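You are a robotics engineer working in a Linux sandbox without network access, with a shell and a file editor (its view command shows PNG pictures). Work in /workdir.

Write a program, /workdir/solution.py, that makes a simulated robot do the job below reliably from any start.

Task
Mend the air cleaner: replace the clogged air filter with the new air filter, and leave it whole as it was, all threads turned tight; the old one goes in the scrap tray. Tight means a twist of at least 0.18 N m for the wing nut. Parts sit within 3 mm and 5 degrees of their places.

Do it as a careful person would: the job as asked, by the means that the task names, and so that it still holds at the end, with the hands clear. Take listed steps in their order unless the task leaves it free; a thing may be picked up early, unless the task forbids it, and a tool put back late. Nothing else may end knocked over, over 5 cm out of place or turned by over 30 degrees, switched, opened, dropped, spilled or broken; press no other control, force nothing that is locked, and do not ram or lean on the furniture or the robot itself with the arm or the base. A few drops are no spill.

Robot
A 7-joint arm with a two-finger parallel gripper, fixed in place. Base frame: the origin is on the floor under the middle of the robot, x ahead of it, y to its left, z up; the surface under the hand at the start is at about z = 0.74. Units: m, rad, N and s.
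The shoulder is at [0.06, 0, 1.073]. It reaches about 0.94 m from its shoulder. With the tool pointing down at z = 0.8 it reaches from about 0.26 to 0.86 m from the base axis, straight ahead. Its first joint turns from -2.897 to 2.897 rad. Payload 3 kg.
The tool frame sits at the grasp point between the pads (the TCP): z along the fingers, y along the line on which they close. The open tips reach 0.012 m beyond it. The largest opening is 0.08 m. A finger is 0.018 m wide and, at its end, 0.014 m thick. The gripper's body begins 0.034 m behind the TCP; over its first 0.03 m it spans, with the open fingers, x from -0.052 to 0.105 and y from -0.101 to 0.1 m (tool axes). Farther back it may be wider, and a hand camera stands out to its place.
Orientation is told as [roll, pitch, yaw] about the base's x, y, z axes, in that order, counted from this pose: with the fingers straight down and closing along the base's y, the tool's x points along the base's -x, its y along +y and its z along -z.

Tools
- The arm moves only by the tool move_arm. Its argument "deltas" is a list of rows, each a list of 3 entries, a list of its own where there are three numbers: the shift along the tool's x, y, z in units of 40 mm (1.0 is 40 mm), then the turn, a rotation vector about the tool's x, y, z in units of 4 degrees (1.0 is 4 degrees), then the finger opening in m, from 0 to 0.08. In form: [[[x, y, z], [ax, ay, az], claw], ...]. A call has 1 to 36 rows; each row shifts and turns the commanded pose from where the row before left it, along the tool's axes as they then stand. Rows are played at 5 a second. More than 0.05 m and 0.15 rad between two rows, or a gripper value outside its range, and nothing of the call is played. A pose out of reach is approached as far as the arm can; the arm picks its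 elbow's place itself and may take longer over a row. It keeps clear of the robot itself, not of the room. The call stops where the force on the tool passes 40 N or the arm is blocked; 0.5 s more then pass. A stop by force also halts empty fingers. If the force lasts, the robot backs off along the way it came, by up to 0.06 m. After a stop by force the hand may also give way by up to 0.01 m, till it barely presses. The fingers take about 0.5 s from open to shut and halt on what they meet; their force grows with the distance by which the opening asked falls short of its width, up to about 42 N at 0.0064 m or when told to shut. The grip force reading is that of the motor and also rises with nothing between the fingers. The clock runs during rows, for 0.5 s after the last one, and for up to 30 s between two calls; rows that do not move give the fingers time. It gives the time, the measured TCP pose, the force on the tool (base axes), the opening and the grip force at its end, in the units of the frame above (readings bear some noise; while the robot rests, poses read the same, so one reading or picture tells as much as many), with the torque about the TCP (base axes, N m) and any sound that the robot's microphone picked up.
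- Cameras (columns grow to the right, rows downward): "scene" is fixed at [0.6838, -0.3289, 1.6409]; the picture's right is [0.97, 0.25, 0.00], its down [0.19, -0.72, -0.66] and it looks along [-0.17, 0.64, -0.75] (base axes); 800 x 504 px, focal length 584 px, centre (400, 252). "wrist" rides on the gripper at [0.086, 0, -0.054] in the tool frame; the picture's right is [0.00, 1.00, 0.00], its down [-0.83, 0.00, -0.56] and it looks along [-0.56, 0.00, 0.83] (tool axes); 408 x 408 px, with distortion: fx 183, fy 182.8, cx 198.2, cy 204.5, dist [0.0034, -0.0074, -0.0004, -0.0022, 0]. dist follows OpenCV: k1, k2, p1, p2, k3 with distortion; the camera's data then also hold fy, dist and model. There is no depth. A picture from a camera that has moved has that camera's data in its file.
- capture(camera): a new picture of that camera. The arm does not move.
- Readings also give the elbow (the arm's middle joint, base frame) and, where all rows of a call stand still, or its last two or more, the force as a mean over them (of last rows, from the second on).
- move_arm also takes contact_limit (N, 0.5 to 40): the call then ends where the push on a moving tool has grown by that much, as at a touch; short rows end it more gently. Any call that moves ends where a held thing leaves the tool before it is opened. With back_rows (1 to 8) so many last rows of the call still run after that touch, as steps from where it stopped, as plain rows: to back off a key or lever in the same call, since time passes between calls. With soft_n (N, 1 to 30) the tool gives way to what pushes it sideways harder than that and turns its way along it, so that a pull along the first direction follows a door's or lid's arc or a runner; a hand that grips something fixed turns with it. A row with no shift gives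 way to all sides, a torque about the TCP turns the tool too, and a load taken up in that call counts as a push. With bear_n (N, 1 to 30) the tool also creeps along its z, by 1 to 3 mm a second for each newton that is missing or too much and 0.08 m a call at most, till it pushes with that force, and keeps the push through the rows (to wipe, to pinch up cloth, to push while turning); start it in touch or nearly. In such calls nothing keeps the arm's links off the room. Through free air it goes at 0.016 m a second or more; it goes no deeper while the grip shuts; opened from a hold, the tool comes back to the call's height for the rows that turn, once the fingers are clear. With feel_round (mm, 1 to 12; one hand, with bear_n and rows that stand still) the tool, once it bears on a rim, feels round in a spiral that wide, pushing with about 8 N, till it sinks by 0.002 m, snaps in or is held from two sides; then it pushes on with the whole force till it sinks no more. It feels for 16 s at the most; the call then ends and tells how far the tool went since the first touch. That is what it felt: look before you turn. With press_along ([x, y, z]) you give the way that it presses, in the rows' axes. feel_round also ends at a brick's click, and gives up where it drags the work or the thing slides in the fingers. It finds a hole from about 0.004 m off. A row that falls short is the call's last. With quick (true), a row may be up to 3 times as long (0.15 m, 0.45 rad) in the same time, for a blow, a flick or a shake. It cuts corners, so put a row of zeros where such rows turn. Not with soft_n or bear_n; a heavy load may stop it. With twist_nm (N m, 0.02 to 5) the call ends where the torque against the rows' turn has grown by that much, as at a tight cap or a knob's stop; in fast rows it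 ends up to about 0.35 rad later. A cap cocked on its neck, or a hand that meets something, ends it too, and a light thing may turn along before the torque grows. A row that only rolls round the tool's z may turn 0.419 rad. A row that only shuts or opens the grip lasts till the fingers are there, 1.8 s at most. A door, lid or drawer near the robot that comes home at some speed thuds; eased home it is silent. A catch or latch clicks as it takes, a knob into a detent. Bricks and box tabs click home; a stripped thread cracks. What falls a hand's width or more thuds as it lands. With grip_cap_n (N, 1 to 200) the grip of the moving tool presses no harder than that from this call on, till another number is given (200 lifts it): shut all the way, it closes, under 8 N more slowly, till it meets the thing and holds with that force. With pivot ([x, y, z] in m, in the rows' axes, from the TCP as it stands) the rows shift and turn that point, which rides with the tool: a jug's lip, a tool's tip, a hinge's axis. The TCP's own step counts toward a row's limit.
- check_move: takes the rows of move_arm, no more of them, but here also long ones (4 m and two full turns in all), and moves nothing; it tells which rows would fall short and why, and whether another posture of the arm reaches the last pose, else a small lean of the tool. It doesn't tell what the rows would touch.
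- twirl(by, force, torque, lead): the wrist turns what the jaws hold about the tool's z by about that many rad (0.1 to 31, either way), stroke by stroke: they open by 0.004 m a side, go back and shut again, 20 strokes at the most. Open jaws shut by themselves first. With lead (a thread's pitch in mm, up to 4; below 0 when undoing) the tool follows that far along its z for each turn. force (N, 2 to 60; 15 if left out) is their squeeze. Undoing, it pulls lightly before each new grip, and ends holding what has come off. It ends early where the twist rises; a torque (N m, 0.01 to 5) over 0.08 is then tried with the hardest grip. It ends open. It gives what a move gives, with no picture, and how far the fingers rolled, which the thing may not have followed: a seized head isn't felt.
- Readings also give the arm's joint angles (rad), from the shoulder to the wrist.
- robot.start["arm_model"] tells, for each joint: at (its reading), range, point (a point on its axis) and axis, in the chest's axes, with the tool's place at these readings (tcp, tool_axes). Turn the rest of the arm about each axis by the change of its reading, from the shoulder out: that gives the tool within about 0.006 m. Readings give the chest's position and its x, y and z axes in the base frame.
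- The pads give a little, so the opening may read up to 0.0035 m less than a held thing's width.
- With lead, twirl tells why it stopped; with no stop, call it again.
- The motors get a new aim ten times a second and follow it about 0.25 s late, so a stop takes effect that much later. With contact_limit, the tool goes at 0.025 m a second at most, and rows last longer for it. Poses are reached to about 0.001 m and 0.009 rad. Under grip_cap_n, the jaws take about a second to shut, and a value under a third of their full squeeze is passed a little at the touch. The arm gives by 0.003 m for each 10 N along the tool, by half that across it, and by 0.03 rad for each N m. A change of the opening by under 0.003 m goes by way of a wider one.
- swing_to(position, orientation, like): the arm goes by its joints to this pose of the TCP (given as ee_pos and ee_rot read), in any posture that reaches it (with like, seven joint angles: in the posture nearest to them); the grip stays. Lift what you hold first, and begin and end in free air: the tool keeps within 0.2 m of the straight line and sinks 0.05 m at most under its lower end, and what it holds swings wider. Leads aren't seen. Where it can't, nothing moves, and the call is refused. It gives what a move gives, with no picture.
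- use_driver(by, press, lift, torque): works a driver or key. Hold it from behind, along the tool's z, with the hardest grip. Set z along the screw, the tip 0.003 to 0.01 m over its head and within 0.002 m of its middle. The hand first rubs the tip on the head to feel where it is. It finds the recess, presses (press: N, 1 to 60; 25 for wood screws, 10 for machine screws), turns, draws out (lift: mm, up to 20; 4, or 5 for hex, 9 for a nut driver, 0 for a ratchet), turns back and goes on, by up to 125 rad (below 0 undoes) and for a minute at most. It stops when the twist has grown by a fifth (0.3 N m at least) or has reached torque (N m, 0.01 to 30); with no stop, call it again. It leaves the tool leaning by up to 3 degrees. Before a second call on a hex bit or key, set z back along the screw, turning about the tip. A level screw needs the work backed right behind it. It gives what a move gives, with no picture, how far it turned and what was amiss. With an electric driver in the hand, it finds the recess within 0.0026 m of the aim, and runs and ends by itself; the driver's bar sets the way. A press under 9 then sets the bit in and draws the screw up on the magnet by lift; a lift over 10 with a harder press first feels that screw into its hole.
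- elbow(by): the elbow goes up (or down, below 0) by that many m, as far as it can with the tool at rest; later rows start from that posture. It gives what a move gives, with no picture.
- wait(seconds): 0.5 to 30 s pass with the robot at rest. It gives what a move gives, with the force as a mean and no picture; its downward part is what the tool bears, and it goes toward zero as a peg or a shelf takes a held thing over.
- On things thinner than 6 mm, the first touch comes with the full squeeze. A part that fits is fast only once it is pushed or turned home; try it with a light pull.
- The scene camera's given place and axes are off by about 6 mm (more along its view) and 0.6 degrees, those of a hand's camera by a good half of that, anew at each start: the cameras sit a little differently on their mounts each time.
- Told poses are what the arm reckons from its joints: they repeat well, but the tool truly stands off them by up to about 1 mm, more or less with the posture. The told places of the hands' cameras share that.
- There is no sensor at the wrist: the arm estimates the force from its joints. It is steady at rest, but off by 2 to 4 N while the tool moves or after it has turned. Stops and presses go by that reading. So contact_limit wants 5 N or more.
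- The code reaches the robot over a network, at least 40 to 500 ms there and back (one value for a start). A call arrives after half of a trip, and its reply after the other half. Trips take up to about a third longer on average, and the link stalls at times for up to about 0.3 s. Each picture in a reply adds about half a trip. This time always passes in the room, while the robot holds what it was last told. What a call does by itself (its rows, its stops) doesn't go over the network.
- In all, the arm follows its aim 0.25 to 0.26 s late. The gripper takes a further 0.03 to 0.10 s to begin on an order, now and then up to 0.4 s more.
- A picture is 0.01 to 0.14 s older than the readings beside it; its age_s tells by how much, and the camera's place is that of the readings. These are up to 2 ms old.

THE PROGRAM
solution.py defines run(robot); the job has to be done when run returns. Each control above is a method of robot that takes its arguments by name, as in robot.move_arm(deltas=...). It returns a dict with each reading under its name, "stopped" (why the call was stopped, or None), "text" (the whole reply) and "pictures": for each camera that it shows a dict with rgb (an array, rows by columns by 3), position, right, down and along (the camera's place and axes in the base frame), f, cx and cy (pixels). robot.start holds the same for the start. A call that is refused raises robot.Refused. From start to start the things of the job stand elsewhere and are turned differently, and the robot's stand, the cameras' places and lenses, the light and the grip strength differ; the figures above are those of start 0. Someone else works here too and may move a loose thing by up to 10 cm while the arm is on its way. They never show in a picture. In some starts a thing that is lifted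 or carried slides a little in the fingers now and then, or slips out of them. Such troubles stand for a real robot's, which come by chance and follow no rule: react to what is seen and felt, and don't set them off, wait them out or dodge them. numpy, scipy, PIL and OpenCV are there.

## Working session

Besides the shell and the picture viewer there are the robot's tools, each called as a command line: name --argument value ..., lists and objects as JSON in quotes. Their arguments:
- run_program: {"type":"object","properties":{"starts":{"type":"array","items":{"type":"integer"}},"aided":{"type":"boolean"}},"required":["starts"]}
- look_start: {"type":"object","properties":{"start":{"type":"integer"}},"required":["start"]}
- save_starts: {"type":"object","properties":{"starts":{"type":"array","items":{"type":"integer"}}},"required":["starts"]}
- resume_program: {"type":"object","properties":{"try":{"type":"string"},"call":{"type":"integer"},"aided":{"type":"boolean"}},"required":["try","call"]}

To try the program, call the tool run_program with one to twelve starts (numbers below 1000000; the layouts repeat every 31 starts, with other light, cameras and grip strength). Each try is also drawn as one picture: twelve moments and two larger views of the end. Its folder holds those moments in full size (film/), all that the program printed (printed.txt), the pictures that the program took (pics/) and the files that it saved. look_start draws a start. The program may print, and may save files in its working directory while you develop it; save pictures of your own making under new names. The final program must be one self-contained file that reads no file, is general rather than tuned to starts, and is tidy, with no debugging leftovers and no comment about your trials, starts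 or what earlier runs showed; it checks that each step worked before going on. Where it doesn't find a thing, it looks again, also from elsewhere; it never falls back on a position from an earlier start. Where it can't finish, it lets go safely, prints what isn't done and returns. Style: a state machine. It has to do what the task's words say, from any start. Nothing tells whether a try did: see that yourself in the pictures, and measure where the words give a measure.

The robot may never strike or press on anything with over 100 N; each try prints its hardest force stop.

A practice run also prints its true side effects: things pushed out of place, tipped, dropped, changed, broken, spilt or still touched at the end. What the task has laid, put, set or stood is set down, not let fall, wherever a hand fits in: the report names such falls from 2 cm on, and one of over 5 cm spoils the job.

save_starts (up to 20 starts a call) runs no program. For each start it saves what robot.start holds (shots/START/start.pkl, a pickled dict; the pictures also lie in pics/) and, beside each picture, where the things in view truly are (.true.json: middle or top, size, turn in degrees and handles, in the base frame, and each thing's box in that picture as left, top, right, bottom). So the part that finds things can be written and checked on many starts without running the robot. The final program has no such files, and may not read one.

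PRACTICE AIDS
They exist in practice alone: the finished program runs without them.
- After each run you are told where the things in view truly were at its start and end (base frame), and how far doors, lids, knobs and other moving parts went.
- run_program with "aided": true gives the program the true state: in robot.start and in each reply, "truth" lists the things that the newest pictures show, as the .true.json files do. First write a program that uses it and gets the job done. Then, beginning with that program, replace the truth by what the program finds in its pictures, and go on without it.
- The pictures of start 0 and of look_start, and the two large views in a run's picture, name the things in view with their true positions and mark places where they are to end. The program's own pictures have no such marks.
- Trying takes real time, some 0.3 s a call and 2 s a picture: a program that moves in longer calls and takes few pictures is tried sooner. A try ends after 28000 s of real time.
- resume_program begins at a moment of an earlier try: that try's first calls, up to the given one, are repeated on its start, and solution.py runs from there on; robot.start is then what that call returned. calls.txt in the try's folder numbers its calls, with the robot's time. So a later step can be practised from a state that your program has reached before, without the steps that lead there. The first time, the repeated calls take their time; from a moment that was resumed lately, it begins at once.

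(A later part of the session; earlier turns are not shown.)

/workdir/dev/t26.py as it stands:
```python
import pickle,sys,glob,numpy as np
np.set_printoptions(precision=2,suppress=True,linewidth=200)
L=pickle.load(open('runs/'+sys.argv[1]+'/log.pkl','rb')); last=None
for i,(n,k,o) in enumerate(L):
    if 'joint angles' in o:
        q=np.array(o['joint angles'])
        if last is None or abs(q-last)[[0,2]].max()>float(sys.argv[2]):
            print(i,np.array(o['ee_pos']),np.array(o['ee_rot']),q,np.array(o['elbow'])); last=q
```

run_program --starts '[43,44,45,46,47,48,49,50,51,52,53,54]' --aided true

```text
start 43: the program ran to its end; ended at 471 s after 298 calls; force stops 0; side effects: none; picture: runs/040_start43/film.png
truly, at the start (base frame, m): new air filter middle [0.123, 0.507, 0.766], turned 41.0 degrees; air cleaner cover middle [0.137, 0.628, 0.853], turned 0.0 degrees; wing nut middle [0.137, 0.628, 0.902], turned 0.0 degrees; scrap top [0.397, 0.653, 0.744], turned 0.0 degrees
truly, at the end (base frame, m): air cleaner cover middle [0.136, 0.629, 0.853], turned -20.0 degrees; wing nut middle [0.137, 0.628, 0.902], turned 130.0 degrees; clogged air filter middle [0.397, 0.655, 0.77], turned -3.0 degrees; scrap top [0.397, 0.653, 0.744], turned 0.0 degrees; scrap tray middle [0.397, 0.653, 0.756], turned 0.0 degrees
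While trying to take off the wing nut: the wing nut has slipped out.
While trying to fit the cover: the arm stopped: stopped in row 8: the held thing left the tool; the commanded pose is now the measured one.
While trying to fit the cover: the arm stopped: stopped in row 2: the held thing left the tool; the commanded pose is now the measured one.
The wing nut holds a twist of 0.51 N m.
The air cleaner is mended.

start 44: the program ran to its end; ended at 473 s after 290 calls; force stops 0; side effects: none; picture: runs/040_start44/film.png
truly, at the start (base frame, m): new air filter middle [0.149, 0.533, 0.766], turned -33.0 degrees; air cleaner cover middle [0.287, 0.528, 0.853], turned 0.0 degrees; wing nut middle [0.287, 0.528, 0.902], turned 0.0 degrees; scrap top [0.547, 0.553, 0.744], turned 0.0 degrees
truly, at the end (base frame, m): air cleaner cover middle [0.288, 0.527, 0.853], turned -5.0 degrees; wing nut middle [0.287, 0.528, 0.902], turned 133.0 degrees; clogged air filter middle [0.557, 0.551, 0.77], turned 15.0 degrees; scrap top [0.547, 0.553, 0.744], turned 0.0 degrees; scrap tray middle [0.547, 0.553, 0.756], turned 0.0 degrees
The wing nut holds a twist of 0.46 N m.
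The air cleaner is mended.

start 45: the program ran to its end; ended at 64 s after 70 calls; force stops 0; side effects: none; picture: runs/040_start45/film.png
truly, at the start (base frame, m): new air filter middle [0.046, 0.572, 0.766], turned -39.0 degrees; air cleaner cover middle [0.187, 0.578, 0.853], turned 0.0 degrees; wing nut middle [0.187, 0.578, 0.902], turned 0.0 degrees; scrap top [0.447, 0.603, 0.744], turned 0.0 degrees
truly, at the end (base frame, m): new air filter middle [0.046, 0.572, 0.766], turned -39.0 degrees; air cleaner cover middle [0.187, 0.578, 0.853], turned 0.0 degrees; wing nut middle [0.187, 0.578, 0.902], turned 0.0 degrees; scrap top [0.447, 0.603, 0.744], turned 0.0 degrees
While trying to find the air cleaner: the arm fell short of its goal.
While trying to find the air cleaner: the arm fell short of its goal.
While trying to find the air cleaner: the arm fell short of its goal.
While trying to find the air cleaner: the arm fell short of its goal.
While trying to find the air cleaner: the arm fell short of its goal.
While trying to find the air cleaner: the arm fell short of its goal.
While trying to find the air cleaner: the arm fell short of its goal.
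While trying to find the air cleaner: the arm fell short of its goal.
While trying to find the air cleaner: the arm fell short of its goal.
While trying to find the air cleaner: the arm fell short of its goal.
While trying to find the air cleaner: the arm fell short of its goal.
While trying to find the air cleaner: the arm fell short of its goal.
While trying to find the air cleaner: the arm fell short of its goal.
While trying to find the air cleaner: the arm fell short of its goal.
Not done: find the air cleaner; find the new filter and the scrap tray; take off the wing nut; take off the cover; put the clogged filter in the scrap tray; fit the new filter; fit the cover; start the wing nut on its thread; tighten the wing nut; check the finished work.

start 46: the program ran to its end; ended at 459 s after 312 calls; force stops 0; side effects: none; picture: runs/040_start46/film.png
truly, at the start (base frame, m): new air filter middle [0.421, 0.471, 0.766], turned 168.0 degrees; air cleaner cover middle [0.541, 0.347, 0.853], turned -45.0 degrees; wing nut middle [0.541, 0.347, 0.902], turned -45.0 degrees; scrap top [0.742, 0.181, 0.744], turned -45.0 degrees
truly, at the end (base frame, m): air cleaner cover middle [0.54, 0.347, 0.853], turned -45.0 degrees; wing nut middle [0.541, 0.347, 0.902], turned 81.0 degrees; clogged air filter middle [0.745, 0.183, 0.77], turned -46.0 degrees; scrap top [0.742, 0.181, 0.744], turned -45.0 degrees; scrap tray middle [0.742, 0.181, 0.756], turned -45.0 degrees
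While trying to put the clogged filter in the scrap tray: the arm stopped: stopped in row 3: the held thing left the tool; the commanded pose is now the measured one.
While trying to fit the new filter: the new filter is no longer where it was.
The wing nut holds a twist of 0.55 N m.
The air cleaner is mended.

start 47: the program ran to its end; ended at 436 s after 299 calls; force stops 0; side effects: none; picture: runs/040_start47/film.png
truly, at the start (base frame, m): new air filter middle [0.154, 0.348, 0.766], turned 90.0 degrees; air cleaner cover middle [0.187, 0.528, 0.853], turned 0.0 degrees; wing nut middle [0.187, 0.528, 0.902], turned 0.0 degrees; scrap top [0.447, 0.553, 0.744], turned 0.0 degrees
truly, at the end (base frame, m): air cleaner cover middle [0.186, 0.528, 0.853], turned 0.0 degrees; wing nut middle [0.187, 0.528, 0.902], turned 124.0 degrees; clogged air filter middle [0.447, 0.556, 0.77], turned 0.0 degrees; scrap top [0.447, 0.553, 0.744], turned 0.0 degrees; scrap tray middle [0.447, 0.553, 0.756], turned 0.0 degrees
The wing nut holds a twist of 0.52 N m.
The air cleaner is mended.

start 48: the program ran to its end; ended at 617 s after 312 calls; force stops 0; side effects: none; picture: runs/040_start48/film.png
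truly, at the start (base frame, m): new air filter middle [0.494, 0.596, 0.766], turned -63.0 degrees; air cleaner cover middle [0.612, 0.347, 0.853], turned -45.0 degrees; wing nut middle [0.612, 0.347, 0.902], turned -45.0 degrees; scrap top [0.813, 0.181, 0.744], turned -45.0 degrees
truly, at the end (base frame, m): air cleaner cover middle [0.612, 0.348, 0.853], turned -45.0 degrees; wing nut middle [0.612, 0.347, 0.902], turned 51.0 degrees; clogged air filter middle [0.815, 0.182, 0.77], turned -45.0 degrees; scrap top [0.813, 0.181, 0.744], turned -45.0 degrees; scrap tray middle [0.813, 0.181, 0.756], turned -45.0 degrees
While trying to fit the cover: the cover doesn't go down the stud.
The wing nut holds a twist of 0.77 N m.
The air cleaner is mended.

start 49: the program ran to its end; ended at 423 s after 283 calls; force stops 0; side effects: none; picture: runs/040_start49/film.png
truly, at the start (base frame, m): new air filter middle [0.044, 0.505, 0.766], turned -85.0 degrees; air cleaner cover middle [0.187, 0.528, 0.853], turned 0.0 degrees; wing nut middle [0.187, 0.528, 0.902], turned 0.0 degrees; scrap top [0.447, 0.553, 0.744], turned 0.0 degrees
truly, at the end (base frame, m): air cleaner cover middle [0.187, 0.529, 0.853], turned -1.0 degrees; wing nut middle [0.187, 0.528, 0.902], turned 128.0 degrees; clogged air filter middle [0.447, 0.556, 0.77], turned 0.0 degrees; scrap top [0.447, 0.553, 0.744], turned 0.0 degrees; scrap tray middle [0.447, 0.553, 0.756], turned 0.0 degrees
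While trying to take off the cover: the arm stopped: stopped in row 7: the held thing left the tool; the commanded pose is now the measured one.
While trying to take off the cover: the arm stopped: stopped in row 5: the held thing left the tool; the commanded pose is now the measured one.
The wing nut holds a twist of 0.51 N m.
The air cleaner is mended.

start 50: the program ran to its end; ended at 411 s after 270 calls; force stops 0; side effects: none; picture: runs/040_start50/film.png
truly, at the start (base frame, m): new air filter middle [0.034, 0.534, 0.766], turned 57.0 degrees; air cleaner cover middle [0.137, 0.578, 0.853], turned 0.0 degrees; wing nut middle [0.137, 0.578, 0.902], turned 0.0 degrees; scrap top [0.397, 0.603, 0.744], turned 0.0 degrees; scrap tray middle [0.397, 0.603, 0.756], turned 0.0 degrees
truly, at the end (base frame, m): air cleaner cover middle [0.137, 0.578, 0.853], turned 0.0 degrees; wing nut middle [0.137, 0.578, 0.902], turned 127.0 degrees; clogged air filter middle [0.397, 0.606, 0.77], turned 0.0 degrees; scrap top [0.397, 0.603, 0.744], turned 0.0 degrees; scrap tray middle [0.397, 0.603, 0.756], turned 0.0 degrees
The wing nut holds a twist of 0.47 N m.
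The air cleaner is mended.

start 51: the program ran to its end; ended at 565 s after 363 calls; force stops 0; side effects: none; picture: runs/040_start51/film.png
truly, at the start (base frame, m): new air filter middle [0.108, 0.648, 0.766], turned -53.0 degrees; air cleaner cover middle [0.237, 0.678, 0.853], turned 0.0 degrees; wing nut middle [0.237, 0.678, 0.902], turned 0.0 degrees; scrap top [0.274, 0.586, 0.744], turned -22.0 degrees; scrap tray middle [0.274, 0.586, 0.756], turned -22.0 degrees
truly, at the end (base frame, m): air cleaner cover middle [0.236, 0.678, 0.853], turned -14.0 degrees; wing nut middle [0.237, 0.678, 0.902], turned 121.0 degrees; clogged air filter middle [0.273, 0.588, 0.77], turned -5.0 degrees; scrap top [0.274, 0.586, 0.744], turned -22.0 degrees; scrap tray middle [0.274, 0.586, 0.756], turned -22.0 degrees
While trying to fit the cover: the arm stopped: stopped in row 10: the held thing left the tool; the commanded pose is now the measured one.
While trying to fit the cover: the cover doesn't go down the stud.
While trying to tighten the wing nut: row 1 steps farther than a row can; nothing moved.
The wing nut holds a twist of 0.66 N m.
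The air cleaner is mended.

start 52: the program ran to its end; ended at 485 s after 277 calls; force stops 1, the hardest at 40 N; side effects: none; picture: runs/040_start52/film.png
truly, at the start (base frame, m): new air filter middle [0.37, 0.321, 0.766], turned 72.0 degrees; air cleaner cover middle [0.612, 0.206, 0.853], turned -45.0 degrees; wing nut middle [0.612, 0.206, 0.902], turned -45.0 degrees; scrap top [0.545, 0.186, 0.744], turned 90.0 degrees; scrap tray middle [0.545, 0.186, 0.756], turned 90.0 degrees
truly, at the end (base frame, m): air cleaner cover middle [0.613, 0.206, 0.853], turned -45.0 degrees; wing nut middle [0.612, 0.206, 0.902], turned 69.0 degrees; clogged air filter middle [0.534, 0.17, 0.77], turned -45.0 degrees; scrap top [0.545, 0.186, 0.744], turned 90.0 degrees; scrap tray middle [0.545, 0.186, 0.756], turned 90.0 degrees
The wing nut holds a twist of 0.75 N m.
The air cleaner is mended.

start 53: the program ran to its end; ended at 527 s after 279 calls; force stops 0; side effects: none; picture: runs/040_start53/film.png
truly, at the start (base frame, m): new air filter middle [0.112, 0.63, 0.766], turned 158.0 degrees; air cleaner cover middle [0.237, 0.628, 0.853], turned 0.0 degrees; wing nut middle [0.237, 0.628, 0.902], turned 0.0 degrees; scrap top [0.497, 0.653, 0.744], turned 0.0 degrees
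truly, at the end (base frame, m): air cleaner cover middle [0.238, 0.629, 0.853], turned 0.0 degrees; wing nut middle [0.237, 0.628, 0.902], turned 124.0 degrees; clogged air filter middle [0.498, 0.655, 0.77], turned 0.0 degrees; scrap top [0.497, 0.653, 0.744], turned 0.0 degrees; scrap tray middle [0.497, 0.653, 0.756], turned 0.0 degrees
The wing nut holds a twist of 0.52 N m.
The air cleaner is mended.

start 54: the program ran to its end; ended at 588 s after 308 calls; force stops 0; side effects: none; picture: runs/040_start54/film.png
truly, at the start (base frame, m): new air filter middle [0.354, -0.455, 0.766], turned 141.0 degrees; air cleaner cover middle [0.312, -0.506, 0.853], turned -135.0 degrees; wing nut middle [0.312, -0.506, 0.902], turned -135.0 degrees; scrap top [0.235, -0.567, 0.744], turned 61.0 degrees
truly, at the end (base frame, m): air cleaner cover middle [0.312, -0.507, 0.853], turned -135.0 degrees; wing nut middle [0.312, -0.506, 0.902], turned -24.0 degrees; clogged air filter middle [0.224, -0.562, 0.77], turned -105.0 degrees; scrap top [0.235, -0.567, 0.744], turned 61.0 degrees; scrap tray middle [0.235, -0.567, 0.756], turned 61.0 degrees
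While trying to fit the new filter: the new filter is no longer where it was.
The wing nut holds a twist of 0.54 N m.
The air cleaner is mended.
```

```bash
cd /workdir; head -30 runs/040_start45/trace.txt | cut -c1-260; python dev/t26.py 040_start45 0.05 | head -12
```

```text
   #1 t1 r1  [-0.1475, 0.362, 1.1774] [0.0, 0.0, 0.0] F [-0.2, 0.5, -0.3] Mz 0.01 w 0.08 q7 1.679
   #2 pic scene new:[0.046, 0.572, 0.766]y-39.0t0 air:[0.187, 0.578, 0.853]y0.0t0 wing:[0.187, 0.578, 0.902]y0.0t0
 find_closed_cleaner() -> (<[0.2092 0.5681 0.815 ] yaw 0.6 tilt 0.0>, 0.8072)  [0.1s]
   #3 t4 r14  [-0.068, 0.4081, 1.1593] [-0.004, -0.003, 0.295] F [-0.4, -1.4, -1.6] Mz -0.07 w 0.08 q7 0.621 out of reach, approached as far as the arm can: row 4 (row 4: the arm would meet the robot's body; short by 0.012 m and 0.035 rad)
While trying to find the air cleaner: the arm fell short of its goal.
   #4 t6 r1  [-0.0682, 0.4077, 1.1598] [0.0, -0.005, 0.291] F [-0.8, -1.9, -2.7] Mz -0.1 w 0.08 q7 0.625
   #5 t6 r1  [-0.0681, 0.4077, 1.16] [0.0, -0.005, 0.291] F [-0.9, -1.8, -2.7] Mz -0.11 w 0.08 q7 0.625
   #6 t7 r1  [-0.0681, 0.4077, 1.1599] [0.0, -0.005, 0.291] F [-0.7, -2.1, -2.8] Mz -0.13 w 0.08 q7 0.625
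   #7 pic scene new:[0.046, 0.572, 0.766]y-39.0t0 air:[0.187, 0.578, 0.853]y0.0t0 wing:[0.187, 0.578, 0.902]y0.0t0
 find_closed_cleaner() -> (<[0.2092 0.5681 0.815 ] yaw 0.1 tilt 0.0>, 0.8072)  [0.0s]
   #8 t10 r12  [0.021, 0.4588, 1.14] [0.002, 0.0, 0.621] F [-2.0, -0.6, -1.4] Mz -0.16 w 0.08 q7 0.101 out of reach, approached as far as the arm can: row 5 (row 5: the arm would meet the robot's body; short by 0.026 m and 0.087 rad)
While trying to find the air cleaner: the arm fell short of its goal.
   #9 t11 r1  [0.0205, 0.4588, 1.1401] [0.002, -0.004, 0.619] F [-2.2, -1.4, -2.0] Mz -0.14 w 0.08 q7 0.105
   #10 t12 r1  [0.0205, 0.4588, 1.1401] [0.002, -0.004, 0.619] F [-2.0, -1.5, -2.0] Mz -0.13 w 0.08 q7 0.105
   #11 t13 r1  [0.0205, 0.4588, 1.1401] [0.002, -0.004, 0.619] F [-1.7, -1.7, -1.8] Mz -0.14 w 0.08 q7 0.105
   #12 pic scene new:[0.046, 0.572, 0.766]y-39.0t0 air:[0.187, 0.578, 0.853]y0.0t0 wing:[0.187, 0.578, 0.902]y0.0t0
 find_closed_cleaner() -> (<[0.2092 0.5681 0.815 ] yaw 0.3 tilt 0.0>, 0.7952)  [0.0s]
   #13 t14 r9  [0.0205, 0.4588, 1.1401] [0.002, -0.004, 0.619] F [-1.7, -2.0, -1.7] Mz -0.12 w 0.08 q7 0.105 out of reach, approached as far as the arm can: row 2 (row 2: the arm would meet the robot's body; short by 0.032 m and 0.105 rad)
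While trying to find the air cleaner: the arm fell short of its goal.
   #14 t15 r1  [0.0205, 0.4588, 1.1401] [0.002, -0.004, 0.619] F [-1.8, -1.7, -1.5] Mz -0.12 w 0.08 q7 0.105
   #15 t16 r1  [0.0205, 0.4588, 1.1401] [0.002, -0.004, 0.619] F [-1.8, -1.6, -1.6] Mz -0.13 w 0.08 q7 0.105
   #16 t17 r1  [0.0205, 0.4588, 1.1401] [0.002, -0.004, 0.619] F [-1.5, -1.7, -1.8] Mz -0.13 w 0.08 q7 0.105
   #17 pic scene new:[0.046, 0.572, 0.766]y-39.0t0 air:[0.187, 0.578, 0.853]y0.0t0 wing:[0.187, 0.578, 0.902]y0.0t0
 find_closed_cleaner() -> (<[0.2094 0.5681 0.815 ] yaw 0.6 tilt 0.0>, 0.7952)  [0.0s]
   #18 t18 r9  [0.0205, 0.4588, 1.1401] [0.002, -0.004, 0.619] F [-1.3, -1.5, -2.0] Mz -0.13 w 0.08 q7 0.105 out of reach, approached as far as the arm can: row 2 (row 2: the arm would meet the robot's body; short by 0.032 m and 0.105 rad)
While trying to find the air cleaner: the arm fell short of its goal.
   #19 t19 r1  [0.0205, 0.4588, 1.1401] [0.002, -0.004, 0.619] F [-1.3, -1.5, -1.9] Mz -0.11 w 0.08 q7 0.105
   #20 t20 r1  [0.0205, 0.4588, 1.1401] [0.002, -0.004, 0.619] F [-1.2, -1.6, -1.7] Mz -0.11 w 0.08 q7 0.105
   #21 t21 r1  [0.0205, 0.4588, 1.1401] [0.002, -0.004, 0.619] F [-1.0, -1.4, -1.7] Mz -0.1 w 0.08 q7 0.105
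   #22 pic scene new:[0.046, 0.572, 0.766]y-39.0t0 air:[0.187, 0.578, 0.853]y0.0t0 wing:[0.187, 0.578, 0.902]y0.0t0
0 [-0.15  0.36  1.18] [0. 0. 0.] [ 1.1  -0.68  0.76  2.23  0.45  1.45  1.68] [-0.06 -0.11  1.36]
3 [-0.07  0.41  1.16] [-0.   -0.    0.29] [ 0.07 -1.51  0.89  2.14  1.1   2.08  0.62] [-0.26  0.04  1.15]
8 [0.02 0.46 1.14] [0.   0.   0.62] [-0.21 -1.54  0.94  2.09  1.2   2.09  0.1 ] [-0.23  0.13  1.13]
```

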